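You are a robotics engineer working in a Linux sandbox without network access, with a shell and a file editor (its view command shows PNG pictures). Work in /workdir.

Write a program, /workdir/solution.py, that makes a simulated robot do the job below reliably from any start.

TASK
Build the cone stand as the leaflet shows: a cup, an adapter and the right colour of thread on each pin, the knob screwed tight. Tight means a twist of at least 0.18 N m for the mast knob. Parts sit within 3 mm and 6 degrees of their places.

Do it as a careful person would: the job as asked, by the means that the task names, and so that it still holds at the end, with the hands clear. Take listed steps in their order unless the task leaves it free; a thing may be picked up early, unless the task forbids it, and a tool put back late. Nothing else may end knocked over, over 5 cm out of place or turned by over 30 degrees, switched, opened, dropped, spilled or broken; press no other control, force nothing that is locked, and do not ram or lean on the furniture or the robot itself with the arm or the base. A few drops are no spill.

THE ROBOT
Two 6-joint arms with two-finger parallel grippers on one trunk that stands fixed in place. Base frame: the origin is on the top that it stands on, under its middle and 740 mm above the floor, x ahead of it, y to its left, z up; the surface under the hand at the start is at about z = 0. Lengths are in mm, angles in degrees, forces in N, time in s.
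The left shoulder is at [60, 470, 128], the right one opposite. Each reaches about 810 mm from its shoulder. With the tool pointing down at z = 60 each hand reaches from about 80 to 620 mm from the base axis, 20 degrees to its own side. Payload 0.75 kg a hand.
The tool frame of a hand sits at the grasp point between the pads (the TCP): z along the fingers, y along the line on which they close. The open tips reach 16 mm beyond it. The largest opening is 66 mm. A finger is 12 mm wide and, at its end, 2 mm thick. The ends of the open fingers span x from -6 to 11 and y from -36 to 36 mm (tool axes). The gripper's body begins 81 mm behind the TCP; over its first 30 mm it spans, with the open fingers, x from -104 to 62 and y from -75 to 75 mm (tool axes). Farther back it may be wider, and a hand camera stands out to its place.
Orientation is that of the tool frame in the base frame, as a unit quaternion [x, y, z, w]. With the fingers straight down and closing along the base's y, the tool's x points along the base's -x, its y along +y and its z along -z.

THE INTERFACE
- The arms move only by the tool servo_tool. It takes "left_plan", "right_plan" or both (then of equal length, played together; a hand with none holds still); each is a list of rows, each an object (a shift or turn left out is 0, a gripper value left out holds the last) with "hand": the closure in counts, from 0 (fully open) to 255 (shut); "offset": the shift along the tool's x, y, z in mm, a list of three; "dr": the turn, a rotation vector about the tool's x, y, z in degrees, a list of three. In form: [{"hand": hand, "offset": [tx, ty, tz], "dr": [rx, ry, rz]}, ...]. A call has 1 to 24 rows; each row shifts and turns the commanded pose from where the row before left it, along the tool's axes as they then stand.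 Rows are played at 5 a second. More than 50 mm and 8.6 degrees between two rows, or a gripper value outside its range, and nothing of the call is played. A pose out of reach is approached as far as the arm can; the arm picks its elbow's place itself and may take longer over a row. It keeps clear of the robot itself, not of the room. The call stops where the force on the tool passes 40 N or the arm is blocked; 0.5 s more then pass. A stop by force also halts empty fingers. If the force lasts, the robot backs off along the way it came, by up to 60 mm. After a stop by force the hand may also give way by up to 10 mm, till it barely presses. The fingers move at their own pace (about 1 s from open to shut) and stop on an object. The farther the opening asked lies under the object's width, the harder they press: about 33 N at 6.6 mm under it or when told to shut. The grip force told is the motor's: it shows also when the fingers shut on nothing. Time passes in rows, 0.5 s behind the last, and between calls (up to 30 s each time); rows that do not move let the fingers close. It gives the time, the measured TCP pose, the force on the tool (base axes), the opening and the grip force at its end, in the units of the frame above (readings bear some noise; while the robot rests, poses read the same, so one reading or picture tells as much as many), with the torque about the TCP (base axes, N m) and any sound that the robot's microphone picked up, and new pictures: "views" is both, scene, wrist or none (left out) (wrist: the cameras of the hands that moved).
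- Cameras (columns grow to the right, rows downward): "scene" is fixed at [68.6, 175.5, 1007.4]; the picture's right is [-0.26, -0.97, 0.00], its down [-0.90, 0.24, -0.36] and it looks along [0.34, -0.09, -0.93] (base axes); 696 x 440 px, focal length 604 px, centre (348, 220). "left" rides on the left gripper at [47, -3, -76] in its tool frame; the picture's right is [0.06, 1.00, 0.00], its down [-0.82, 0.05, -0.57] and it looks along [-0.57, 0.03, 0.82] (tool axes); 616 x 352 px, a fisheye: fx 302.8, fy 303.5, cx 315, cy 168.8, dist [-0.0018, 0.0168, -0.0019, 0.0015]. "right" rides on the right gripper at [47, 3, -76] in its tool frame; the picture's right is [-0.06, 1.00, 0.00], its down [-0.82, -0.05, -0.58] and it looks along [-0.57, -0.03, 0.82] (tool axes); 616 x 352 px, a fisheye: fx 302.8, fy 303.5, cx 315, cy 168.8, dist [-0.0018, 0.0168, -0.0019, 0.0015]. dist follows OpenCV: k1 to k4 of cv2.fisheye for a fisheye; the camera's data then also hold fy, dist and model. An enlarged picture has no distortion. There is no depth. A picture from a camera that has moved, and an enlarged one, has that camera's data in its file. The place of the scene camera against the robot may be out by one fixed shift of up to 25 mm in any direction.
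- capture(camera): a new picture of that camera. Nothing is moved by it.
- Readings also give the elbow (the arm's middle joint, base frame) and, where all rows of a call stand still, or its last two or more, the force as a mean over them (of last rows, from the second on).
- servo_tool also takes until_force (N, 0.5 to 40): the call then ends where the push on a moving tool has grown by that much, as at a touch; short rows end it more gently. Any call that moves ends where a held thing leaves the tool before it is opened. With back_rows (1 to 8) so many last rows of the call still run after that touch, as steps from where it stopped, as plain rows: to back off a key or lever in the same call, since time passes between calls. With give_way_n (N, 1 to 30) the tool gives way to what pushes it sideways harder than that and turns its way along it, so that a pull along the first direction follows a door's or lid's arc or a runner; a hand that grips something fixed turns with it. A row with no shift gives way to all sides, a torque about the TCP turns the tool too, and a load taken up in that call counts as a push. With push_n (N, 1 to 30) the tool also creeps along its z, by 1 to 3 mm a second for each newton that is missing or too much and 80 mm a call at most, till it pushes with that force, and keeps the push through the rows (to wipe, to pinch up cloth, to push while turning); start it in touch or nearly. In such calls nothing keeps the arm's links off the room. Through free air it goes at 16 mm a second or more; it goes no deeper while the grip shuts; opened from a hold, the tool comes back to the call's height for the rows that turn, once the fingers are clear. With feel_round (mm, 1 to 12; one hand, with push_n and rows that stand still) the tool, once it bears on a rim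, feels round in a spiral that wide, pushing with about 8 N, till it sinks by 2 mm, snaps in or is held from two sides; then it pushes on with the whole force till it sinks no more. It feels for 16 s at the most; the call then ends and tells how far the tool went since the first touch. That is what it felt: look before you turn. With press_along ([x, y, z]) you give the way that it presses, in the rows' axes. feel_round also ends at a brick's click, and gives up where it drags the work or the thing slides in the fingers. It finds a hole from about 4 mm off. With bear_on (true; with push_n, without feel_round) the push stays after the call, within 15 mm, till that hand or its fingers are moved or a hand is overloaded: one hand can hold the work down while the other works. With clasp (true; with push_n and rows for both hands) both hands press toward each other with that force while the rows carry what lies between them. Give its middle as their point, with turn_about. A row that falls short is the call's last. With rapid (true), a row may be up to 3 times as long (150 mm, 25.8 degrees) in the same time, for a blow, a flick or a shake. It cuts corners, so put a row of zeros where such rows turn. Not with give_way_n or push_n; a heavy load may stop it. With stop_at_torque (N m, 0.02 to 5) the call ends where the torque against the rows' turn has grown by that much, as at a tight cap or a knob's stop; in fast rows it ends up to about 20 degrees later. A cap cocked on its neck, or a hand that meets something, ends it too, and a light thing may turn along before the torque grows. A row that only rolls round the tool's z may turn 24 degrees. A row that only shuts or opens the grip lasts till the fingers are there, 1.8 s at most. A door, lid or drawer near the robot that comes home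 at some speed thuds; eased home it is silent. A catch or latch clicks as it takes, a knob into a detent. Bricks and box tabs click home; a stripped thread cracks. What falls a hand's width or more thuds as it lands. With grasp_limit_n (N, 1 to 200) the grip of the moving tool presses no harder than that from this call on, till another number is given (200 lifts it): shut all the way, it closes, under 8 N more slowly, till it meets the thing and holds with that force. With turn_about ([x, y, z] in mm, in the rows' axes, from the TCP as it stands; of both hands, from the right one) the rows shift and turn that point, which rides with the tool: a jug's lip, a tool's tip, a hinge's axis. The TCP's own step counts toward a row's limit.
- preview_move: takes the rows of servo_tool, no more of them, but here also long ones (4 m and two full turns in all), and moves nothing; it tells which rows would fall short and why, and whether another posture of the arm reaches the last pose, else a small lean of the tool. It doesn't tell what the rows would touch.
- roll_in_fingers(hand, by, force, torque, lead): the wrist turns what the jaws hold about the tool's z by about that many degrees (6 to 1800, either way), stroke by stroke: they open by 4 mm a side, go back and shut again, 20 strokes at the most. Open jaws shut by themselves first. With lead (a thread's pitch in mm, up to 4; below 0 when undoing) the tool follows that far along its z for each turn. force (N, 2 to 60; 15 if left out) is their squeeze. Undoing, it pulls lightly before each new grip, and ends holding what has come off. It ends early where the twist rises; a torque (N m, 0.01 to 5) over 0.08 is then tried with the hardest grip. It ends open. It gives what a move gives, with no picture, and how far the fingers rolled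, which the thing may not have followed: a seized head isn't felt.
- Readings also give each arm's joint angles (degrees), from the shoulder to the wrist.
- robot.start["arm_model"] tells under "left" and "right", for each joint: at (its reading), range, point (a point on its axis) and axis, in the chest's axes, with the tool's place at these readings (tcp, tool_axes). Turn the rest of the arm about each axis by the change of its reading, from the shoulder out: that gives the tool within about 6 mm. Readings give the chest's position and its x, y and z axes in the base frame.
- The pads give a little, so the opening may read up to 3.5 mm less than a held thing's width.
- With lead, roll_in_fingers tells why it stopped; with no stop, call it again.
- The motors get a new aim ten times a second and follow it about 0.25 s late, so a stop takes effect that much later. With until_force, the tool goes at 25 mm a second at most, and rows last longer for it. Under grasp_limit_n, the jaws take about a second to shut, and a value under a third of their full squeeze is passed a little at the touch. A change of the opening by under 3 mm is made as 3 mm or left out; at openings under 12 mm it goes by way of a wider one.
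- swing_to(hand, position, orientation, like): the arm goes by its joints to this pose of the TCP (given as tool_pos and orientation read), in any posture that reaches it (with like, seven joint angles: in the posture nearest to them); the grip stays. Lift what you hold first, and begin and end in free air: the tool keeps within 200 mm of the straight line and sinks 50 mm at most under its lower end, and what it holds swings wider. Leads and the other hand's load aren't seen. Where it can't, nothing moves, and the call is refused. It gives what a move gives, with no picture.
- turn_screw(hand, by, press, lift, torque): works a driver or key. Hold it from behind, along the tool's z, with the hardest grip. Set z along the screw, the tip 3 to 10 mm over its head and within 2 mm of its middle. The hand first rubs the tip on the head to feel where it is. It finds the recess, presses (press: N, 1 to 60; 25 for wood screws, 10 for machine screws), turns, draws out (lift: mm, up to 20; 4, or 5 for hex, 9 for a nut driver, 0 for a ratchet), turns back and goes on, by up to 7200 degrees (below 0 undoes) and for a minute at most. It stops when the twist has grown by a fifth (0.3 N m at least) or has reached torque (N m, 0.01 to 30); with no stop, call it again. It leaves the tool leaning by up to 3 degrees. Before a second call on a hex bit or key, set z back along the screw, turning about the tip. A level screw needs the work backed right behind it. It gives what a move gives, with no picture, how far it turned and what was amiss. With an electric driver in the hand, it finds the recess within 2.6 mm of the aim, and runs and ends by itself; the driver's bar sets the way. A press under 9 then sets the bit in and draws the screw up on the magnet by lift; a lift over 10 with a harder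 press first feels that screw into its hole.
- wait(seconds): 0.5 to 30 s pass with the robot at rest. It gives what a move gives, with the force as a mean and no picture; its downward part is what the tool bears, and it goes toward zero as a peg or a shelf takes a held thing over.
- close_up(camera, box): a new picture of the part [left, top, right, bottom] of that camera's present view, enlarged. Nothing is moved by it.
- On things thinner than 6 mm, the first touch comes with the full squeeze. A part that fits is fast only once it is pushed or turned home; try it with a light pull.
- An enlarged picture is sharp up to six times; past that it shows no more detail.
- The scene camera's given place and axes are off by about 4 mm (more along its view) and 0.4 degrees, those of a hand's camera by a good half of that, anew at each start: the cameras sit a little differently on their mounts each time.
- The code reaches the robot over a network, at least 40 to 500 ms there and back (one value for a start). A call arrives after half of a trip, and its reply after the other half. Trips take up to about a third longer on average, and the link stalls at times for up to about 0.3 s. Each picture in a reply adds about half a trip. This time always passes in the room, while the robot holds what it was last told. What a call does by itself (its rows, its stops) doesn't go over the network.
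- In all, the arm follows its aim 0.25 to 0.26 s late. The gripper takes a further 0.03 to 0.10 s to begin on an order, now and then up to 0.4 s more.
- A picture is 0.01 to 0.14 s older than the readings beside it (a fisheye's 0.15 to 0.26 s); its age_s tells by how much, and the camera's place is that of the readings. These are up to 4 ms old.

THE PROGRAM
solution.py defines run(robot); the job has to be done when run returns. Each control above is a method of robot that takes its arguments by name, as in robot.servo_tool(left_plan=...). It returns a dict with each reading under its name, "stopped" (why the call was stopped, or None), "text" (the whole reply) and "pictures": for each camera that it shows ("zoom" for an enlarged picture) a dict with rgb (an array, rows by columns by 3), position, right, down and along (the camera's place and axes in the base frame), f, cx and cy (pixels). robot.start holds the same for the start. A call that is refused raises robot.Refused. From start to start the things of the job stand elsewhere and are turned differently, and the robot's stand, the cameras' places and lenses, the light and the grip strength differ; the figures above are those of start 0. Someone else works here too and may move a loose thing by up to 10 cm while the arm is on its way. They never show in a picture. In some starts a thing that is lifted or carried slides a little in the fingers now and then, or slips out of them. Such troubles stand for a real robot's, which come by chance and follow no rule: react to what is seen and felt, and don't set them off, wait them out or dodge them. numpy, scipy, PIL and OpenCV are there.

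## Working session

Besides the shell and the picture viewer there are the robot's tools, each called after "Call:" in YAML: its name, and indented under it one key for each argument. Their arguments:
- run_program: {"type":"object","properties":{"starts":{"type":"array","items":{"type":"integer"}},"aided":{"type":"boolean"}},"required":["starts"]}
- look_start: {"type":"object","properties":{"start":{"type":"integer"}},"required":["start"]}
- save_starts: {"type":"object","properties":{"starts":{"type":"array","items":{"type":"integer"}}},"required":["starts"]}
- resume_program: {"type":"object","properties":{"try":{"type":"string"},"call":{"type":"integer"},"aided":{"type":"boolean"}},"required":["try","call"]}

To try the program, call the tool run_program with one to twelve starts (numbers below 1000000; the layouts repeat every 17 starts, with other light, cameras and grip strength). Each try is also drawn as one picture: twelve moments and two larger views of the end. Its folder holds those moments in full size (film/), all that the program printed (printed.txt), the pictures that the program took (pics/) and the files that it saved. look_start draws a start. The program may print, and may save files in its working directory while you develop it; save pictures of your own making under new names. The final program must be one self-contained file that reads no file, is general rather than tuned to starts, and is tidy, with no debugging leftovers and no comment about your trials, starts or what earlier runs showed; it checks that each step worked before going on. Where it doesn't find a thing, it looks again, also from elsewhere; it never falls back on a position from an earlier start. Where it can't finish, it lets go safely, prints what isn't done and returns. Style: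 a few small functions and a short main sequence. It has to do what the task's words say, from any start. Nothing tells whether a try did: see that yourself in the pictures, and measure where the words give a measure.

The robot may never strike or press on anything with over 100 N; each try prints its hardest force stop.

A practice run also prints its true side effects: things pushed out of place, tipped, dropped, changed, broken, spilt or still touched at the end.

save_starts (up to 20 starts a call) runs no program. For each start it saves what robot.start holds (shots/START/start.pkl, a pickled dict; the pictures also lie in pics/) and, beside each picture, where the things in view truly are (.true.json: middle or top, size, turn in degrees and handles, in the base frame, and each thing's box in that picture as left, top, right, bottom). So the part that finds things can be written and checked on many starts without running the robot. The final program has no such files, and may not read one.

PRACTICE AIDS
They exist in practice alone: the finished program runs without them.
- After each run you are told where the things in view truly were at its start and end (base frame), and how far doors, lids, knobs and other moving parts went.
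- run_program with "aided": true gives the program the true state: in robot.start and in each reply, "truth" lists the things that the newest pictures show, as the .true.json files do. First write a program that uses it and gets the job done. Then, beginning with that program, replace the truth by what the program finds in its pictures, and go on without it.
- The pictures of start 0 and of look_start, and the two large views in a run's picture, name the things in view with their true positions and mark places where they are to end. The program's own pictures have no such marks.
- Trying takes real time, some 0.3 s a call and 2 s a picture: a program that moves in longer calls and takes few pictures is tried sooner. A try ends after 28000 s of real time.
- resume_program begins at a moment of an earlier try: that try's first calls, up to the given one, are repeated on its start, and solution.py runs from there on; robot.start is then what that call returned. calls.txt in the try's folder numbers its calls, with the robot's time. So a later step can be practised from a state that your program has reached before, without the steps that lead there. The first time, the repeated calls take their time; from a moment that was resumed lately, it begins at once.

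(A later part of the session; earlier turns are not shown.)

Call:
run_program:
  starts: [102,103,104,105,106,107,108,109,110,111,112,113]

```text
start 102: the program ran to its end; ended at 741 s after 391 calls; force stops 0; side effects: none; picture: runs/025_start102/film.png
truly, at the start (base frame, mm): cone stand base middle [377.0, 150.0, 42.0], turned -90.0 degrees; spool cup middle [487.0, 355.0, 14.0], turned 90.0 degrees; cone adapter middle [322.0, 360.0, 26.0], turned 90.0 degrees; red embroidery cone middle [495.0, -225.0, 17.0], turned 168.0 degrees; spool cup middle [405.0, 355.0, 14.0], turned 90.0 degrees; cone adapter middle [254.0, 360.0, 26.0], turned 90.0 degrees; yellow embroidery cone middle [434.0, -40.0, 41.0], turned -78.0 degrees; spool cup middle [487.0, 435.0, 14.0], turned 90.0 degrees; cone adapter middle [322.0, 430.0, 26.0], turned 90.0 degrees; green embroidery cone middle [369.0, -119.0, 41.0], turned -89.0 degrees; spool cup middle [405.0, 435.0, 14.0], turned 90.0 degrees; cone adapter middle [254.0, 430.0, 26.0], turned 90.0 degrees; blue embroidery cone middle [367.0, -55.0, 41.0], turned 90.0 degrees; square mast middle [267.0, 146.0, 24.0], turned 127.0 degrees; thread guide bar middle [487.0, 150.0, 23.0], turned -90.0 degrees; mast knob middle [297.0, -79.0, 16.0], turned 25.0 degrees
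truly, at the end (base frame, mm): cone stand base middle [377.0, 150.0, 42.0], turned -90.0 degrees; spool cup middle [377.0, 202.0, 27.0], turned 0.0 degrees; cone adapter middle [377.0, 264.0, 42.0], turned 36.0 degrees; red embroidery cone middle [377.0, 263.0, 57.0], turned -103.0 degrees; spool cup middle [377.0, 264.0, 27.0], turned 122.0 degrees; cone adapter middle [377.0, 98.0, 42.0], turned 93.0 degrees; yellow embroidery cone middle [378.0, 201.0, 57.0], turned -72.0 degrees; spool cup middle [377.0, 36.0, 27.0], turned -44.0 degrees; cone adapter middle [377.0, 36.0, 42.0], turned 123.0 degrees; green embroidery cone middle [378.0, 97.0, 57.0], turned -48.0 degrees; spool cup middle [377.0, 98.0, 27.0], turned -29.0 degrees; cone adapter middle [378.0, 202.0, 42.0], turned 110.0 degrees; blue embroidery cone middle [377.0, 36.0, 57.0], turned 93.0 degrees; square mast middle [267.0, 146.0, 24.0], turned 130.0 degrees; thread guide bar middle [487.0, 150.0, 23.0], turned -90.0 degrees; mast knob middle [297.0, -79.0, 16.0], turned 25.0 degrees
Gave up, as the mast lies where no hand can take it. Not done: mast, bar, knob

start 103: the program ran to its end; ended at 552 s after 270 calls; force stops 0; side effects: none; picture: runs/025_start103/film.png
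truly, at the start (base frame, mm): cone stand base middle [377.0, 150.0, 42.0], turned -90.0 degrees; spool cup middle [487.0, 355.0, 14.0], turned 90.0 degrees; cone adapter middle [322.0, 360.0, 26.0], turned 90.0 degrees; red embroidery cone middle [589.0, -136.0, 17.0], turned 97.0 degrees; spool cup middle [405.0, 355.0, 14.0], turned 90.0 degrees; cone adapter middle [254.0, 360.0, 26.0], turned 90.0 degrees; yellow embroidery cone middle [438.0, -68.0, 41.0], turned -166.0 degrees; spool cup middle [487.0, 435.0, 14.0], turned 90.0 degrees; cone adapter middle [322.0, 430.0, 26.0], turned 90.0 degrees; green embroidery cone middle [367.0, -133.0, 41.0], turned 90.0 degrees; spool cup middle [405.0, 435.0, 14.0], turned 90.0 degrees; cone adapter middle [254.0, 430.0, 26.0], turned 90.0 degrees; blue embroidery cone middle [367.0, -55.0, 41.0], turned 90.0 degrees; square mast middle [267.0, 146.0, 24.0], turned 126.0 degrees; thread guide bar middle [487.0, 150.0, 23.0], turned -90.0 degrees; mast knob middle [296.0, -104.0, 16.0], turned -129.0 degrees
truly, at the end (base frame, mm): cone stand base middle [377.0, 150.0, 42.0], turned -90.0 degrees; spool cup middle [377.0, 202.0, 27.0], turned 0.0 degrees; cone adapter middle [377.0, 202.0, 42.0], turned 91.0 degrees; red embroidery cone middle [589.0, -136.0, 17.0], turned 97.0 degrees; spool cup middle [377.0, 264.0, 27.0], turned 0.0 degrees; cone adapter middle [377.0, 98.0, 42.0], turned 89.0 degrees; yellow embroidery cone middle [438.0, -68.0, 41.0], turned -166.0 degrees; spool cup middle [377.0, 36.0, 27.0], turned -45.0 degrees; cone adapter middle [377.0, 36.0, 42.0], turned 29.0 degrees; green embroidery cone middle [367.0, -133.0, 41.0], turned 90.0 degrees; spool cup middle [376.0, 98.0, 27.0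], turned -30.0 degrees; cone adapter middle [377.0, 263.0, 42.0], turned 130.0 degrees; blue embroidery cone middle [367.0, -55.0, 41.0], turned 90.0 degrees; square mast middle [267.0, 146.0, 24.0], turned 120.0 degrees; thread guide bar middle [487.0, 150.0, 23.0], turned -90.0 degrees; mast knob middle [296.0, -104.0, 16.0], turned -129.0 degrees
Gave up, as the red cone lies where no hand can take it. Not done: red cone, yellow cone, green cone, blue cone, mast, bar, knob

start 104: the program ran to its end; ended at 532 s after 252 calls; force stops 0; side effects: none; picture: runs/025_start104/film.png
truly, at the start (base frame, mm): cone stand base middle [377.0, 150.0, 42.0], turned -90.0 degrees; spool cup middle [487.0, 355.0, 14.0], turned 90.0 degrees; cone adapter middle [322.0, 360.0, 26.0], turned 90.0 degrees; red embroidery cone middle [595.0, -131.0, 17.0], turned 68.0 degrees; spool cup middle [405.0, 355.0, 14.0], turned 90.0 degrees; cone adapter middle [254.0, 360.0, 26.0], turned 90.0 degrees; yellow embroidery cone middle [458.0, -30.0, 41.0], turned -56.0 degrees; spool cup middle [487.0, 435.0, 14.0], turned 90.0 degrees; cone adapter middle [322.0, 430.0, 26.0], turned 90.0 degrees; green embroidery cone middle [367.0, -133.0, 41.0], turned 90.0 degrees; spool cup middle [405.0, 435.0, 14.0], turned 90.0 degrees; cone adapter middle [254.0, 430.0, 26.0], turned 90.0 degrees; blue embroidery cone middle [367.0, -55.0, 41.0], turned 90.0 degrees; square mast middle [267.0, 146.0, 24.0], turned 129.0 degrees; thread guide bar middle [487.0, 150.0, 23.0], turned -90.0 degrees; mast knob middle [268.0, -92.0, 16.0], turned 67.0 degrees
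truly, at the end (base frame, mm): cone stand base middle [377.0, 150.0, 42.0], turned -90.0 degrees; spool cup middle [377.0, 202.0, 27.0], turned -1.0 degrees; cone adapter middle [377.0, 203.0, 42.0], turned 108.0 degrees; red embroidery cone middle [595.0, -131.0, 17.0], turned 68.0 degrees; spool cup middle [377.0, 264.0, 27.0], turned 14.0 degrees; cone adapter middle [377.0, 264.0, 42.0], turned 130.0 degrees; yellow embroidery cone middle [458.0, -30.0, 41.0], turned -56.0 degrees; spool cup middle [377.0, 36.0, 27.0], turned -45.0 degrees; cone adapter middle [377.0, 36.0, 42.0], turned 96.0 degrees; green embroidery cone middle [367.0, -133.0, 41.0], turned 90.0 degrees; spool cup middle [377.0, 98.0, 27.0], turned -30.0 degrees; cone adapter middle [377.0, 98.0, 42.0], turned 113.0 degrees; blue embroidery cone middle [367.0, -55.0, 41.0], turned 90.0 degrees; square mast middle [267.0, 146.0, 24.0], turned 122.0 degrees; thread guide bar middle [487.0, 150.0, 23.0], turned -90.0 degrees; mast knob middle [268.0, -92.0, 16.0], turned 67.0 degrees
Gave up, as the red cone lies where no hand can take it. Not done: red cone, yellow cone, green cone, blue cone, mast, bar, knob

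start 105: the program ran to its end; ended at 978 s after 512 calls; force stops 0; side effects: none; picture: runs/025_start105/film.png
truly, at the start (base frame, mm): cone stand base middle [377.0, 150.0, 42.0], turned -90.0 degrees; spool cup middle [487.0, 355.0, 14.0], turned 90.0 degrees; cone adapter middle [337.0, 328.0, 26.0], turned 69.0 degrees; red embroidery cone middle [470.0, -137.0, 41.0], turned 106.0 degrees; spool cup middle [405.0, 355.0, 14.0], turned 90.0 degrees; cone adapter middle [254.0, 360.0, 26.0], turned 90.0 degrees; yellow embroidery cone middle [494.0, -50.0, 41.0], turned -152.0 degrees; spool cup middle [487.0, 435.0, 14.0], turned 90.0 degrees; cone adapter middle [322.0, 430.0, 26.0], turned 90.0 degrees; green embroidery cone middle [374.0, -120.0, 41.0], turned -105.0 degrees; spool cup middle [405.0, 435.0, 14.0], turned 90.0 degrees; cone adapter middle [254.0, 430.0, 26.0], turned 90.0 degrees; blue embroidery cone middle [367.0, -55.0, 41.0], turned 90.0 degrees; square mast middle [267.0, 146.0, 24.0], turned 134.0 degrees; thread guide bar middle [487.0, 150.0, 23.0], turned -90.0 degrees; mast knob middle [213.0, 39.0, 16.0], turned 179.0 degrees
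truly, at the end (base frame, mm): cone stand base middle [377.0, 150.0, 42.0], turned -90.0 degrees; spool cup middle [377.0, 202.0, 27.0], turned 1.0 degrees; cone adapter middle [378.0, 264.0, 42.0], turned 83.0 degrees; red embroidery cone middle [378.0, 265.0, 57.0], turned -124.0 degrees; spool cup middle [377.0, 264.0, 27.0], turned 60.0 degrees; cone adapter middle [377.0, 202.0, 42.0], turned 68.0 degrees; yellow embroidery cone middle [378.0, 202.0, 57.0], turned -179.0 degrees; spool cup middle [377.0, 98.0, 27.0], turned -29.0 degrees; cone adapter middle [377.0, 98.0, 42.0], turned 41.0 degrees; green embroidery cone middle [378.0, 97.0, 57.0], turned -92.0 degrees; spool cup middle [377.0, 36.0, 27.0], turned -45.0 degrees; cone adapter middle [377.0, 36.0, 42.0], turned 96.0 degrees; blue embroidery cone middle [378.0, 35.0, 57.0], turned 68.0 degrees; square mast middle [269.0, 143.0, 24.0], turned 175.0 degrees; thread guide bar middle [489.0, 150.0, 23.0], turned -89.0 degrees; mast knob middle [213.0, 39.0, 16.0], turned 179.0 degrees
Gave up, as the mast lies where no hand can take it. Not done: mast, bar, knob

start 106: the program ran to its end; ended at 2298 s after 1299 calls; force stops 0; side effects: none; picture: runs/025_start106/film.png
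truly, at the start (base frame, mm): cone stand base middle [377.0, 150.0, 42.0], turned -90.0 degrees; spool cup middle [487.0, 355.0, 14.0], turned 90.0 degrees; cone adapter middle [322.0, 360.0, 26.0], turned 90.0 degrees; red embroidery cone middle [436.0, -228.0, 17.0], turned 16.0 degrees; spool cup middle [405.0, 355.0, 14.0], turned 90.0 degrees; cone adapter middle [254.0, 360.0, 26.0], turned 90.0 degrees; yellow embroidery cone middle [480.0, -60.0, 41.0], turned 161.0 degrees; spool cup middle [487.0, 435.0, 14.0], turned 90.0 degrees; cone adapter middle [322.0, 430.0, 26.0], turned 90.0 degrees; green embroidery cone middle [363.0, -142.0, 41.0], turned 20.0 degrees; spool cup middle [405.0, 435.0, 14.0], turned 90.0 degrees; cone adapter middle [260.0, 443.0, 26.0], turned -134.0 degrees; blue embroidery cone middle [367.0, -55.0, 41.0], turned 90.0 degrees; square mast middle [267.0, 146.0, 24.0], turned 128.0 degrees; thread guide bar middle [487.0, 150.0, 23.0], turned -90.0 degrees; mast knob middle [213.0, -100.0, 16.0], turned 87.0 degrees
truly, at the end (base frame, mm): cone stand base middle [378.0, 149.0, 42.0], turned -90.0 degrees; spool cup middle [379.0, 201.0, 27.0], turned -1.0 degrees; cone adapter middle [379.0, 263.0, 42.0], turned 125.0 degrees; red embroidery cone middle [378.0, 263.0, 57.0], turned 6.0 degrees; spool cup middle [379.0, 263.0, 27.0], turned 29.0 degrees; cone adapter middle [379.0, 201.0, 42.0], turned 62.0 degrees; yellow embroidery cone middle [380.0, 201.0, 57.0], turned -154.0 degrees; spool cup middle [378.0, 98.0, 27.0], turned -30.0 degrees; cone adapter middle [379.0, 97.0, 42.0], turned 45.0 degrees; green embroidery cone middle [379.0, 96.0, 57.0], turned 15.0 degrees; spool cup middle [379.0, 35.0, 27.0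], turned -45.0 degrees; cone adapter middle [378.0, 35.0, 42.0], turned -102.0 degrees; blue embroidery cone middle [379.0, 35.0, 57.0], turned 96.0 degrees; square mast middle [266.0, 144.0, 24.0], turned 173.0 degrees; thread guide bar middle [487.0, 150.0, 23.0], turned -90.0 degrees; mast knob middle [214.0, -100.0, 16.0], turned 87.0 degrees
Gave up, as the mast does not go home. Not done: mast, bar, knob

start 107: the program ran to its end; ended at 45 s after 23 calls; force stops 0; side effects: none; picture: runs/025_start107/film.png
truly, at the start (base frame, mm): cone stand base middle [377.0, 150.0, 42.0], turned -90.0 degrees; spool cup middle [487.0, 355.0, 14.0], turned 90.0 degrees; cone adapter middle [322.0, 360.0, 26.0], turned 90.0 degrees; red embroidery cone middle [594.0, -142.0, 17.0], turned -86.0 degrees; spool cup middle [405.0, 355.0, 14.0], turned 90.0 degrees; cone adapter middle [254.0, 360.0, 26.0], turned 90.0 degrees; yellow embroidery cone middle [457.0, -55.0, 41.0], turned 90.0 degrees; spool cup middle [487.0, 435.0, 14.0], turned 90.0 degrees; cone adapter middle [322.0, 430.0, 26.0], turned 90.0 degrees; green embroidery cone middle [388.0, -254.0, 33.0], turned -53.0 degrees; spool cup middle [405.0, 435.0, 14.0], turned 90.0 degrees; cone adapter middle [254.0, 430.0, 26.0], turned 90.0 degrees; blue embroidery cone middle [367.0, -55.0, 41.0], turned 90.0 degrees; square mast middle [267.0, 146.0, 24.0], turned 134.0 degrees; thread guide bar middle [487.0, 150.0, 23.0], turned -90.0 degrees; mast knob middle [244.0, -64.0, 16.0], turned -122.0 degrees
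truly, at the end (base frame, mm): cone stand base middle [377.0, 150.0, 42.0], turned -90.0 degrees; spool cup middle [487.0, 355.0, 14.0], turned 90.0 degrees; cone adapter middle [322.0, 360.0, 26.0], turned 90.0 degrees; red embroidery cone middle [594.0, -142.0, 17.0], turned -86.0 degrees; spool cup middle [405.0, 355.0, 14.0], turned 90.0 degrees; cone adapter middle [254.0, 360.0, 26.0], turned 90.0 degrees; yellow embroidery cone middle [457.0, -55.0, 41.0], turned 90.0 degrees; spool cup middle [487.0, 435.0, 14.0], turned 90.0 degrees; cone adapter middle [322.0, 430.0, 26.0], turned 90.0 degrees; green embroidery cone middle [388.0, -254.0, 33.0], turned -53.0 degrees; spool cup middle [405.0, 435.0, 14.0], turned 90.0 degrees; cone adapter middle [254.0, 430.0, 26.0], turned 90.0 degrees; blue embroidery cone middle [367.0, -55.0, 41.0], turned 90.0 degrees; square mast middle [267.0, 146.0, 24.0], turned 134.0 degrees; thread guide bar middle [487.0, 150.0, 23.0], turned -90.0 degrees; mast knob middle [244.0, -64.0, 16.0], turned -122.0 degrees
Gave up, as a pose is out of reach. Not done: cup, cup, cup, cup, adapter, adapter, adapter, adapter, red cone, yellow cone, green cone, blue cone, mast, bar, knob

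start 108: the program ran to its end; ended at 1599 s after 714 calls; force stops 0; side effects: none; picture: runs/025_start108/film.png
truly, at the start (base frame, mm): cone stand base middle [376.0, 137.0, 42.0], turned 79.0 degrees; spool cup middle [487.0, 355.0, 14.0], turned 90.0 degrees; cone adapter middle [322.0, 360.0, 26.0], turned 90.0 degrees; red embroidery cone middle [504.0, -99.0, 41.0], turned -168.0 degrees; spool cup middle [405.0, 355.0, 14.0], turned 90.0 degrees; cone adapter middle [254.0, 360.0, 26.0], turned 90.0 degrees; yellow embroidery cone middle [499.0, -29.0, 41.0], turned -48.0 degrees; spool cup middle [487.0, 435.0, 14.0], turned 90.0 degrees; cone adapter middle [322.0, 430.0, 26.0], turned 90.0 degrees; green embroidery cone middle [351.0, -120.0, 41.0], turned 110.0 degrees; spool cup middle [405.0, 435.0, 14.0], turned 90.0 degrees; cone adapter middle [254.0, 430.0, 26.0], turned 90.0 degrees; blue embroidery cone middle [367.0, -55.0, 41.0], turned 90.0 degrees; square mast middle [267.0, 146.0, 24.0], turned 123.0 degrees; thread guide bar middle [487.0, 150.0, 23.0], turned -90.0 degrees; mast knob middle [235.0, -22.0, 16.0], turned 41.0 degrees
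truly, at the end (base frame, mm): cone stand base middle [376.0, 137.0, 42.0], turned 79.0 degrees; spool cup middle [366.0, 86.0, 27.0], turned -176.0 degrees; cone adapter middle [355.0, 25.0, 42.0], turned 102.0 degrees; red embroidery cone middle [355.0, 25.0, 57.0], turned -150.0 degrees; spool cup middle [355.0, 25.0, 27.0], turned -26.0 degrees; cone adapter middle [367.0, 85.0, 42.0], turned 100.0 degrees; yellow embroidery cone middle [367.0, 84.0, 57.0], turned -59.0 degrees; spool cup middle [399.0, 248.0, 27.0], turned -41.0 degrees; cone adapter middle [387.0, 187.0, 42.0], turned 139.0 degrees; green embroidery cone middle [388.0, 186.0, 57.0], turned 175.0 degrees; spool cup middle [387.0, 187.0, 27.0], turned -41.0 degrees; cone adapter middle [399.0, 248.0, 42.0], turned 127.0 degrees; blue embroidery cone middle [398.0, 248.0, 57.0], turned 121.0 degrees; square mast middle [377.0, 137.0, 115.0], turned -9.0 degrees; thread guide bar middle [377.0, 136.0, 195.0], turned -105.0 degrees; mast knob middle [377.0, 137.0, 208.0], turned 50.0 degrees

start 109: the program ran to its end; ended at 2182 s after 1197 calls; force stops 0; side effects: none; picture: runs/025_start109/film.png
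truly, at the start (base frame, mm): cone stand base middle [377.0, 150.0, 42.0], turned -90.0 degrees; spool cup middle [487.0, 355.0, 14.0], turned 90.0 degrees; cone adapter middle [322.0, 360.0, 26.0], turned 90.0 degrees; red embroidery cone middle [582.0, -192.0, 17.0], turned -121.0 degrees; spool cup middle [405.0, 355.0, 14.0], turned 90.0 degrees; cone adapter middle [254.0, 360.0, 26.0], turned 90.0 degrees; yellow embroidery cone middle [434.0, -52.0, 41.0], turned -118.0 degrees; cone adapter middle [322.0, 430.0, 26.0], turned 90.0 degrees; green embroidery cone middle [367.0, -133.0, 41.0], turned 90.0 degrees; spool cup middle [405.0, 435.0, 14.0], turned 90.0 degrees; cone adapter middle [254.0, 430.0, 26.0], turned 90.0 degrees; blue embroidery cone middle [367.0, -55.0, 41.0], turned 90.0 degrees; square mast middle [267.0, 146.0, 24.0], turned 126.0 degrees; thread guide bar middle [487.0, 150.0, 23.0], turned -90.0 degrees; mast knob middle [263.0, 0.0, 16.0], turned -140.0 degrees; cone stand parts board middle [372.0, 150.0, 9.0], turned -90.0 degrees
truly, at the end (base frame, mm): cone stand base middle [378.0, 149.0, 42.0], turned -90.0 degrees; spool cup middle [379.0, 200.0, 27.0], turned 0.0 degrees; cone adapter middle [378.0, 262.0, 42.0], turned 106.0 degrees; red embroidery cone middle [378.0, 262.0, 57.0], turned -148.0 degrees; spool cup middle [378.0, 262.0, 27.0], turned 30.0 degrees; cone adapter middle [379.0, 200.0, 42.0], turned 93.0 degrees; yellow embroidery cone middle [379.0, 200.0, 57.0], turned -102.0 degrees; spool cup middle [378.0, 34.0, 27.0], turned -45.0 degrees; cone adapter middle [378.0, 96.0, 42.0], turned 132.0 degrees; green embroidery cone middle [378.0, 96.0, 57.0], turned 104.0 degrees; spool cup middle [378.0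, 96.0, 27.0], turned -30.0 degrees; cone adapter middle [379.0, 34.0, 42.0], turned 98.0 degrees; blue embroidery cone middle [378.0, 34.0, 57.0], turned 88.0 degrees; square mast middle [275.0, 121.0, 21.0], turned -90.0 degrees; thread guide bar middle [487.0, 150.0, 23.0], turned -90.0 degrees; mast knob middle [263.0, -1.0, 16.0], turned -140.0 degrees
Gave up, as the mast does not go home. Not done: mast, bar, knob

start 110: the program ran to its end; ended at 2398 s after 1284 calls; force stops 0; side effects: none; picture: runs/025_start110/film.png
truly, at the start (base frame, mm): cone stand base middle [377.0, 150.0, 42.0], turned -90.0 degrees; spool cup middle [487.0, 355.0, 14.0], turned 90.0 degrees; cone adapter middle [322.0, 360.0, 26.0], turned 90.0 degrees; red embroidery cone middle [480.0, -120.0, 41.0], turned 147.0 degrees; spool cup middle [405.0, 355.0, 14.0], turned 90.0 degrees; cone adapter middle [254.0, 360.0, 26.0], turned 90.0 degrees; yellow embroidery cone middle [457.0, -55.0, 41.0], turned 90.0 degrees; spool cup middle [487.0, 435.0, 14.0], turned 90.0 degrees; cone adapter middle [322.0, 430.0, 26.0], turned 90.0 degrees; green embroidery cone middle [371.0, -119.0, 41.0], turned 170.0 degrees; spool cup middle [405.0, 435.0, 14.0], turned 90.0 degrees; cone adapter middle [254.0, 430.0, 26.0], turned 90.0 degrees; blue embroidery cone middle [367.0, -55.0, 41.0], turned 90.0 degrees; square mast middle [267.0, 146.0, 24.0], turned 133.0 degrees; thread guide bar middle [487.0, 150.0, 23.0], turned -90.0 degrees; mast knob middle [279.0, -15.0, 16.0], turned 162.0 degrees
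truly, at the end (base frame, mm): cone stand base middle [378.0, 149.0, 42.0], turned -90.0 degrees; spool cup middle [378.0, 202.0, 27.0], turned -165.0 degrees; cone adapter middle [379.0, 97.0, 42.0], turned 95.0 degrees; red embroidery cone middle [378.0, 263.0, 57.0], turned -138.0 degrees; spool cup middle [378.0, 263.0, 27.0], turned 0.0 degrees; cone adapter middle [378.0, 202.0, 42.0], turned 91.0 degrees; yellow embroidery cone middle [377.0, 202.0, 57.0], turned 149.0 degrees; spool cup middle [379.0, 97.0, 27.0], turned -30.0 degrees; cone adapter middle [379.0, 36.0, 42.0], turned 29.0 degrees; green embroidery cone middle [380.0, 97.0, 57.0], turned -161.0 degrees; spool cup middle [379.0, 35.0, 27.0], turned -45.0 degrees; cone adapter middle [378.0, 263.0, 42.0], turned 125.0 degrees; blue embroidery cone middle [380.0, 35.0, 57.0], turned 87.0 degrees; square mast middle [266.0, 147.0, 24.0], turned 175.0 degrees; thread guide bar middle [487.0, 150.0, 23.0], turned -90.0 degrees; mast knob middle [280.0, -15.0, 16.0], turned 162.0 degrees
Gave up, as the mast does not go home. Not done: mast, bar, knob

start 111: the program ran to its end; ended at 1272 s after 676 calls; force stops 0; side effects: none; picture: runs/025_start111/film.png
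truly, at the start (base frame, mm): cone stand base middle [377.0, 150.0, 42.0], turned -90.0 degrees; spool cup middle [487.0, 355.0, 14.0], turned 90.0 degrees; cone adapter middle [322.0, 360.0, 26.0], turned 90.0 degrees; red embroidery cone middle [486.0, -115.0, 41.0], turned 118.0 degrees; spool cup middle [405.0, 355.0, 14.0], turned 90.0 degrees; cone adapter middle [254.0, 360.0, 26.0], turned 90.0 degrees; yellow embroidery cone middle [457.0, -55.0, 41.0], turned 90.0 degrees; spool cup middle [487.0, 435.0, 14.0], turned 90.0 degrees; cone adapter middle [322.0, 430.0, 26.0], turned 90.0 degrees; green embroidery cone middle [379.0, -234.0, 17.0], turned -3.0 degrees; spool cup middle [405.0, 435.0, 14.0], turned 90.0 degrees; cone adapter middle [254.0, 430.0, 26.0], turned 90.0 degrees; blue embroidery cone middle [367.0, -55.0, 41.0], turned 90.0 degrees; square mast middle [267.0, 146.0, 24.0], turned 138.0 degrees; thread guide bar middle [487.0, 150.0, 23.0], turned -90.0 degrees; mast knob middle [243.0, -38.0, 16.0], turned -167.0 degrees
truly, at the end (base frame, mm): cone stand base middle [377.0, 150.0, 42.0], turned -90.0 degrees; spool cup middle [378.0, 202.0, 27.0], turned -167.0 degrees; cone adapter middle [377.0, 264.0, 42.0], turned 133.0 degrees; red embroidery cone middle [377.0, 264.0, 57.0], turned 166.0 degrees; spool cup middle [378.0, 263.0, 27.0], turned 29.0 degrees; cone adapter middle [378.0, 202.0, 42.0], turned 73.0 degrees; yellow embroidery cone middle [379.0, 202.0, 57.0], turned 152.0 degrees; spool cup middle [378.0, 35.0, 27.0], turned -46.0 degrees; cone adapter middle [378.0, 36.0, 42.0], turned -38.0 degrees; green embroidery cone middle [377.0, 98.0, 57.0], turned 125.0 degrees; spool cup middle [378.0, 98.0,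 27.0], turned -31.0 degrees; cone adapter middle [377.0, 98.0, 42.0], turned 113.0 degrees; blue embroidery cone middle [378.0, 35.0, 57.0], turned 94.0 degrees; square mast middle [377.0, 150.0, 115.0], turned 2.0 degrees; thread guide bar middle [377.0, 150.0, 195.0], turned -94.0 degrees; mast knob middle [377.0, 150.0, 208.0], turned -145.0 degrees

start 112: the program ran to its end; ended at 679 s after 340 calls; force stops 0; side effects: none; picture: runs/025_start112/film.png
truly, at the start (base frame, mm): cone stand base middle [397.0, 154.0, 42.0], turned 80.0 degrees; spool cup middle [487.0, 355.0, 14.0], turned 90.0 degrees; cone adapter middle [322.0, 360.0, 26.0], turned 90.0 degrees; red embroidery cone middle [590.0, -107.0, 17.0], turned -109.0 degrees; spool cup middle [405.0, 355.0, 14.0], turned 90.0 degrees; cone adapter middle [254.0, 360.0, 26.0], turned 90.0 degrees; yellow embroidery cone middle [457.0, -55.0, 41.0], turned 90.0 degrees; spool cup middle [487.0, 435.0, 14.0], turned 90.0 degrees; cone adapter middle [322.0, 430.0, 26.0], turned 90.0 degrees; green embroidery cone middle [376.0, -126.0, 41.0], turned 123.0 degrees; spool cup middle [405.0, 435.0, 14.0], turned 90.0 degrees; cone adapter middle [254.0, 430.0, 26.0], turned 90.0 degrees; blue embroidery cone middle [367.0, -55.0, 41.0], turned 90.0 degrees; square mast middle [267.0, 146.0, 24.0], turned 167.0 degrees; thread guide bar middle [487.0, 150.0, 23.0], turned -90.0 degrees; mast knob middle [281.0, 5.0, 16.0], turned 30.0 degrees
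truly, at the end (base frame, mm): cone stand base middle [397.0, 154.0, 42.0], turned 80.0 degrees; spool cup middle [377.0, 41.0, 27.0], turned -175.0 degrees; cone adapter middle [406.0, 205.0, 42.0], turned 94.0 degrees; red embroidery cone middle [590.0, -107.0, 17.0], turned -109.0 degrees; spool cup middle [388.0, 102.0, 27.0], turned 125.0 degrees; cone adapter middle [388.0, 102.0, 42.0], turned 62.0 degrees; yellow embroidery cone middle [378.0, 40.0, 57.0], turned 65.0 degrees; spool cup middle [417.0, 266.0, 27.0], turned -40.0 degrees; cone adapter middle [417.0, 266.0, 42.0], turned 65.0 degrees; green embroidery cone middle [376.0, -126.0, 41.0], turned 123.0 degrees; spool cup middle [406.0, 205.0, 27.0], turned 110.0 degrees; cone adapter middle [378.0, 41.0, 42.0], turned 102.0 degrees; blue embroidery cone middle [367.0, -55.0, 41.0], turned 90.0 degrees; square mast middle [267.0, 146.0, 24.0], turned 163.0 degrees; thread guide bar middle [487.0, 150.0, 23.0], turned -90.0 degrees; mast knob middle [281.0, 5.0, 16.0], turned 30.0 degrees
Gave up, as the yellow cone is not where it was. Not done: yellow cone, green cone, blue cone, mast, bar, knob

start 113: the program ran to its end; ended at 909 s after 488 calls; force stops 0; side effects: none; picture: runs/025_start113/film.png
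truly, at the start (base frame, mm): cone stand base middle [377.0, 150.0, 42.0], turned -90.0 degrees; spool cup middle [487.0, 355.0, 14.0], turned 90.0 degrees; cone adapter middle [322.0, 360.0, 26.0], turned 90.0 degrees; red embroidery cone middle [477.0, -138.0, 41.0], turned 21.0 degrees; spool cup middle [405.0, 355.0, 14.0], turned 90.0 degrees; cone adapter middle [254.0, 360.0, 26.0], turned 90.0 degrees; yellow embroidery cone middle [506.0, -28.0, 41.0], turned -151.0 degrees; spool cup middle [487.0, 435.0, 14.0], turned 90.0 degrees; cone adapter middle [322.0, 430.0, 26.0], turned 90.0 degrees; green embroidery cone middle [358.0, -192.0, 37.0], turned 36.0 degrees; spool cup middle [405.0, 435.0, 14.0], turned 90.0 degrees; cone adapter middle [254.0, 430.0, 26.0], turned 90.0 degrees; blue embroidery cone middle [367.0, -55.0, 41.0], turned 90.0 degrees; square mast middle [267.0, 146.0, 24.0], turned 139.0 degrees; thread guide bar middle [487.0, 150.0, 23.0], turned -90.0 degrees; mast knob middle [243.0, 7.0, 16.0], turned -33.0 degrees
truly, at the end (base frame, mm): cone stand base middle [377.0, 150.0, 42.0], turned -90.0 degrees; spool cup middle [378.0, 264.0, 27.0], turned 17.0 degrees; cone adapter middle [378.0, 264.0, 42.0], turned 87.0 degrees; red embroidery cone middle [378.0, 264.0, 57.0], turned 85.0 degrees; spool cup middle [377.0, 201.0, 27.0], turned -13.0 degrees; cone adapter middle [378.0, 202.0, 42.0], turned 87.0 degrees; yellow embroidery cone middle [378.0, 202.0, 57.0], turned -118.0 degrees; spool cup middle [377.0, 36.0, 27.0], turned 122.0 degrees; cone adapter middle [377.0, 36.0, 42.0], turned 95.0 degrees; green embroidery cone middle [376.0, 98.0, 57.0], turned 70.0 degrees; spool cup middle [377.0, 98.0, 27.0],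 turned 137.0 degrees; cone adapter middle [377.0, 98.0, 42.0], turned 115.0 degrees; blue embroidery cone middle [378.0, 36.0, 57.0], turned 99.0 degrees; square mast middle [267.0, 146.0, 24.0], turned 129.0 degrees; thread guide bar middle [487.0, 150.0, 23.0], turned -90.0 degrees; mast knob middle [243.0, 7.0, 16.0], turned -33.0 degrees
Gave up, as the mast lies where no hand can take it. Not done: mast, bar, knob
```

```bash
cd /workdir; du -sh runs; for s in runs/025*; do echo "== $s"; grep -h "TROUBLE\|stopped\|refound" $s/log.txt | cut -c1-130 | awk '{n=$1; $1=""; if ($0!=p) print n,$0; p=$0}' | head -12; grep -c found $s/log.txt; done
```

```text
3.0G	runs
== runs/025_start102
365  TROUBLE what=the mast is not where it was
371  refound kind=mast middle=[275.38 150.94 22.2 ] z=[ 0.03 -1. -0.03]
371  TROUBLE what=the mast lies where no hand can take it
16
== runs/025_start103
248  TROUBLE what=the red cone lies where no hand can take it
15
== runs/025_start104
230  TROUBLE what=the red cone lies where no hand can take it
15
== runs/025_start105
311  [servo_tool stopped: stopped in row 8 (left hand): the held thing left the tool; the commanded pose is now the measured one]
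311  TROUBLE what=a move was stopped: stopped in row 8 (left hand): the held thing left the tool; the commanded pose is now the mea
319  refound kind=yellow cone middle=[437.19 124.28 25.75] z=[-0.41 0.91 -0.09]
421  [servo_tool stopped: stopped in row 6 (left hand): the held thing left the tool; the commanded pose is now the measured one]
421  TROUBLE what=a move was stopped: stopped in row 6 (left hand): the held thing left the tool; the commanded pose is now the mea
429  refound kind=blue cone middle=[405.49 -89.64 24.71] z=[ 0.77 -0.64 -0.1 ]
484  [servo_tool stopped: stopped in row 4 (left hand): the held thing left the tool; the commanded pose is now the measured one]
484  TROUBLE what=a move was stopped: stopped in row 4 (left hand): the held thing left the tool; the commanded pose is now the mea
492  refound kind=mast middle=[261.89 146.02 22.62] z=[-0.01 -1. -0.02]
492  TROUBLE what=the mast lies where no hand can take it
18
== runs/025_start106
479  TROUBLE what=the mast does not go home
15
== runs/025_start107
0
== runs/025_start108
407  TROUBLE what=the mast does not go home
688  [servo_tool stopped: stopped in row 11 (left hand): the torque grew by the amount asked; the commanded pose is now the measu
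15
== runs/025_start109
435  TROUBLE what=the base is not where it was
580  TROUBLE what=the mast does not go home
15
== runs/025_start110
469  TROUBLE what=the mast does not go home
15
== runs/025_start111
377  TROUBLE what=the mast is not where it was
383  refound kind=mast middle=[264.96 126. 20.43] z=[ 0.01 -0.99 -0.11]
477  TROUBLE what=the mast does not go home
522  [servo_tool stopped: stopped in row 7 (left hand): the held thing left the tool; the commanded pose is now the measured one]
522  TROUBLE what=a move was stopped: stopped in row 7 (left hand): the held thing left the tool; the commanded pose is now the mea
530  refound kind=bar middle=[484.05 138.37 22.71] z=[ 0.02 -0. 1. ]
648  [servo_tool stopped: stopped in row 10 (left hand): the torque grew by the amount asked; the commanded pose is now the measu
17
== runs/025_start112
251  refound kind=yellow cone middle=[398.84 20.13 39.41] z=[-0.02 0.04 1. ]
254  TROUBLE what=the yellow cone is not where it was
261  refound kind=yellow cone middle=[214.68 188.05 27.25] z=[ 0.02 1. -0.09]
264  TROUBLE what=the yellow cone is not where it was
269  refound kind=yellow cone middle=[421.51 -6.04 26.4 ] z=[-0.73 0.67 -0.09]
272  TROUBLE what=the yellow cone is not where it was
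284  refound kind=yellow cone middle=[397.93 20.54 39.27] z=[-0.02 0.04 1. ]
287  TROUBLE what=the yellow cone is not where it was
294  refound kind=yellow cone middle=[214.59 185.71 27.28] z=[ 0.02 1. -0.09]
297  TROUBLE what=the yellow cone is not where it was
302  refound kind=yellow cone middle=[420.7 -5.73 26.34] z=[-0.73 0.67 -0.1 ]
305  TROUBLE what=the yellow cone is not where it was
22
== runs/025_start113
170  TROUBLE what=the cup does not go home
372  refound kind=green cone middle=[ 392.74 -192.66 29.56] z=[-0.06 -0.05 1. ]
376  TROUBLE what=the green cone is not where it was
381  refound kind=green cone middle=[ 386.78 -176.26 33.25] z=[ 0.02 -0.22 0.98]
462  TROUBLE what=the mast is not where it was
468  refound kind=mast middle=[286.09 145.11 20.71] z=[ 0.07 -0.99 -0.14]
468  TROUBLE what=the mast lies where no hand can take it
17
```

```bash
cd /workdir; for s in runs/025*; do echo "== $s"; grep -h " calibrated" $s/log.txt | cut -c1-180; done
```

```text
== runs/025_start102
25 calibrated side=left score=0.90 errors=[ 0.08  0.01 -1.81  0.19 -0.07 -0.01 -0.12 -0.37  0.37 -2.53 -0.58 -1.92 -5.56  0.87  4.91  0.06  0.    0.02] base=[383.04 158.01   8.    
40 calibrated side=right score=0.95 errors=[18.45  1.45  0.4  -0.29 -0.03  0.14  0.86 -0.45  0.26  0.18 -0.29  1.44 -0.48  1.05  0.67 -0.01 -0.18  0.01] base=[383.04 158.01   8.   
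== runs/025_start103
25 calibrated side=left score=0.96 errors=[-0.05  0.08 -1.96  0.09  0.41 -0.01 -0.11 -0.46 -0.27  1.34  2.41  1.36  1.   -1.15  1.05 -0.26 -0.16 -0.01] base=[368.11 147.54   8.    
40 calibrated side=right score=0.97 errors=[-19.8    0.63   0.71  -0.04   0.1   -0.    -0.02   0.31  -0.39  -1.2   -1.65   1.41   0.47   2.24   0.55   0.14   0.14  -0.01] base=[368
== runs/025_start104
25 calibrated side=left score=0.96 errors=[-0.04  0.08  0.63  0.15 -0.07  0.01  0.05 -0.17  0.31  2.57  1.38  1.74  0.34 -2.89 -2.88  0.22 -0.03  0.01] base=[366.93 144.08   8.    
40 calibrated side=right score=0.94 errors=[-13.34  -2.47  -0.89   0.18  -0.47  -0.04  -0.26   0.71  -0.15  -1.     0.63   0.39   0.19  -0.88   1.44   0.16   0.07   0.02] base=[366
== runs/025_start105
25 calibrated side=left score=0.95 errors=[ 0.05 -0.05 -2.66  0.24  0.19 -0.   -0.05 -0.31 -0.15 -0.45  2.47 -1.67 -1.93 -1.44  0.07  0.08 -0.19  0.04] base=[369.84 151.97   8.    
40 calibrated side=right score=0.89 errors=[-12.53   1.67  -4.36  -0.09   0.25  -0.12  -0.78  -0.97   0.1    2.74  -1.47   1.     1.09  -1.21   2.55  -0.34   0.07   0.03] base=[369
== runs/025_start106
25 calibrated side=left score=0.93 errors=[ 0.06 -0.04  0.36 -0.26 -0.   -0.01 -0.05 -0.11  0.38  2.01  1.56 -0.91 -3.1   1.51  3.   -0.12 -0.07 -0.  ] base=[366.26 144.92   8.    
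40 calibrated side=right score=0.94 errors=[-14.52  -1.31   2.64  -0.36  -0.34   0.02   0.14   0.12   0.49  -2.22   0.77   0.56   0.8    2.75   2.54   0.12   0.09  -0.02] base=[366
== runs/025_start107
== runs/025_start108
25 calibrated side=left score=0.91 errors=[ 0.   -0.03  0.7  -0.06 -0.4  -0.01 -0.07  0.57  0.02  0.07  1.21  1.33 -0.32  1.59  0.28 -0.2  -0.07 -0.04] base=[371.86 136.11   8.    
40 calibrated side=right score=0.87 errors=[-4.65 -1.05 -0.12 -0.14 -0.33  0.05  0.32 -0.15  0.57 -0.7  -1.02 -3.39  1.94 -1.44 -0.26  0.15 -0.1  -0.03] base=[371.86 136.11   8.   
== runs/025_start109
25 calibrated side=left score=0.95 errors=[ 0.   -0.01  1.42  0.11 -0.41  0.01  0.05  0.56 -0.32  0.02 -0.22 -2.53 -3.33  1.97  2.24 -0.17 -0.11  0.02] base=[378.63 149.25   8.    
40 calibrated side=right score=0.97 errors=[-1.5   2.7  -1.93 -0.12  0.05  0.07  0.45 -0.2   0.03 -2.32 -0.11  1.1  -1.52  0.21  2.66  0.19 -0.27  0.01] base=[378.63 149.25   8.   
== runs/025_start110
25 calibrated side=left score=0.97 errors=[-0.01  0.03  0.06  0.08  0.44 -0.   -0.03 -0.54  0.03  0.23 -1.36 -0.53  1.92 -0.62 -2.28 -0.14 -0.36  0.01] base=[381.21 149.26   8.    
40 calibrated side=right score=0.95 errors=[ 4.54  0.52 -1.8  -0.15 -0.03  0.04  0.26 -0.56  0.5  -0.76 -0.35  3.54 -1.24 -0.04 -3.77  0.09 -0.01  0.05] base=[381.21 149.26   8.   
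== runs/025_start111
25 calibrated side=left score=0.95 errors=[-0.03  0.03 -1.37 -0.1  -0.07 -0.01 -0.07 -0.14 -0.04  3.73 -0.97 -0.32  2.75  2.45 -4.46 -0.01  0.18 -0.03] base=[374.29 140.74   8.    
40 calibrated side=right score=0.94 errors=[-15.47  -0.88  -0.17  -0.52   0.13  -0.07  -0.44  -0.81   0.45  -1.75  -0.51   1.07   2.52  -0.13   0.18  -0.19   0.07   0.02] base=[374
== runs/025_start112
25 calibrated side=left score=0.93 errors=[-0.13  0.02 -0.89  0.22  0.48  0.    0.08 -0.36 -0.2  -1.31  0.18 -2.59  2.8  -0.57 -0.93 -0.35 -0.37  0.04] base=[398.85 157.23   8.    
40 calibrated side=right score=0.91 errors=[ 1.67  5.9  -2.81 -0.23 -0.01  0.18  1.16  0.01 -0.61 -3.39  0.06 -2.92  1.52  1.12  0.16 -0.04  0.03 -0.05] base=[398.85 157.23   8.   
== runs/025_start113
25 calibrated side=left score=0.88 errors=[-0.12  0.07 -2.69  0.36 -0.09  0.01  0.05 -0.18 -0.22 -5.75 -1.68 -0.44 -1.8   0.15  1.03  0.14  0.17  0.01] base=[393.32 165.3    8.    
40 calibrated side=right score=0.92 errors=[44.7   3.42  0.74  0.16  0.07  0.17  1.06 -0.18  0.05  2.27  2.35  4.35  1.   -0.01  0.95  0.14 -0.06  0.06] base=[393.32 165.3    8.   
```

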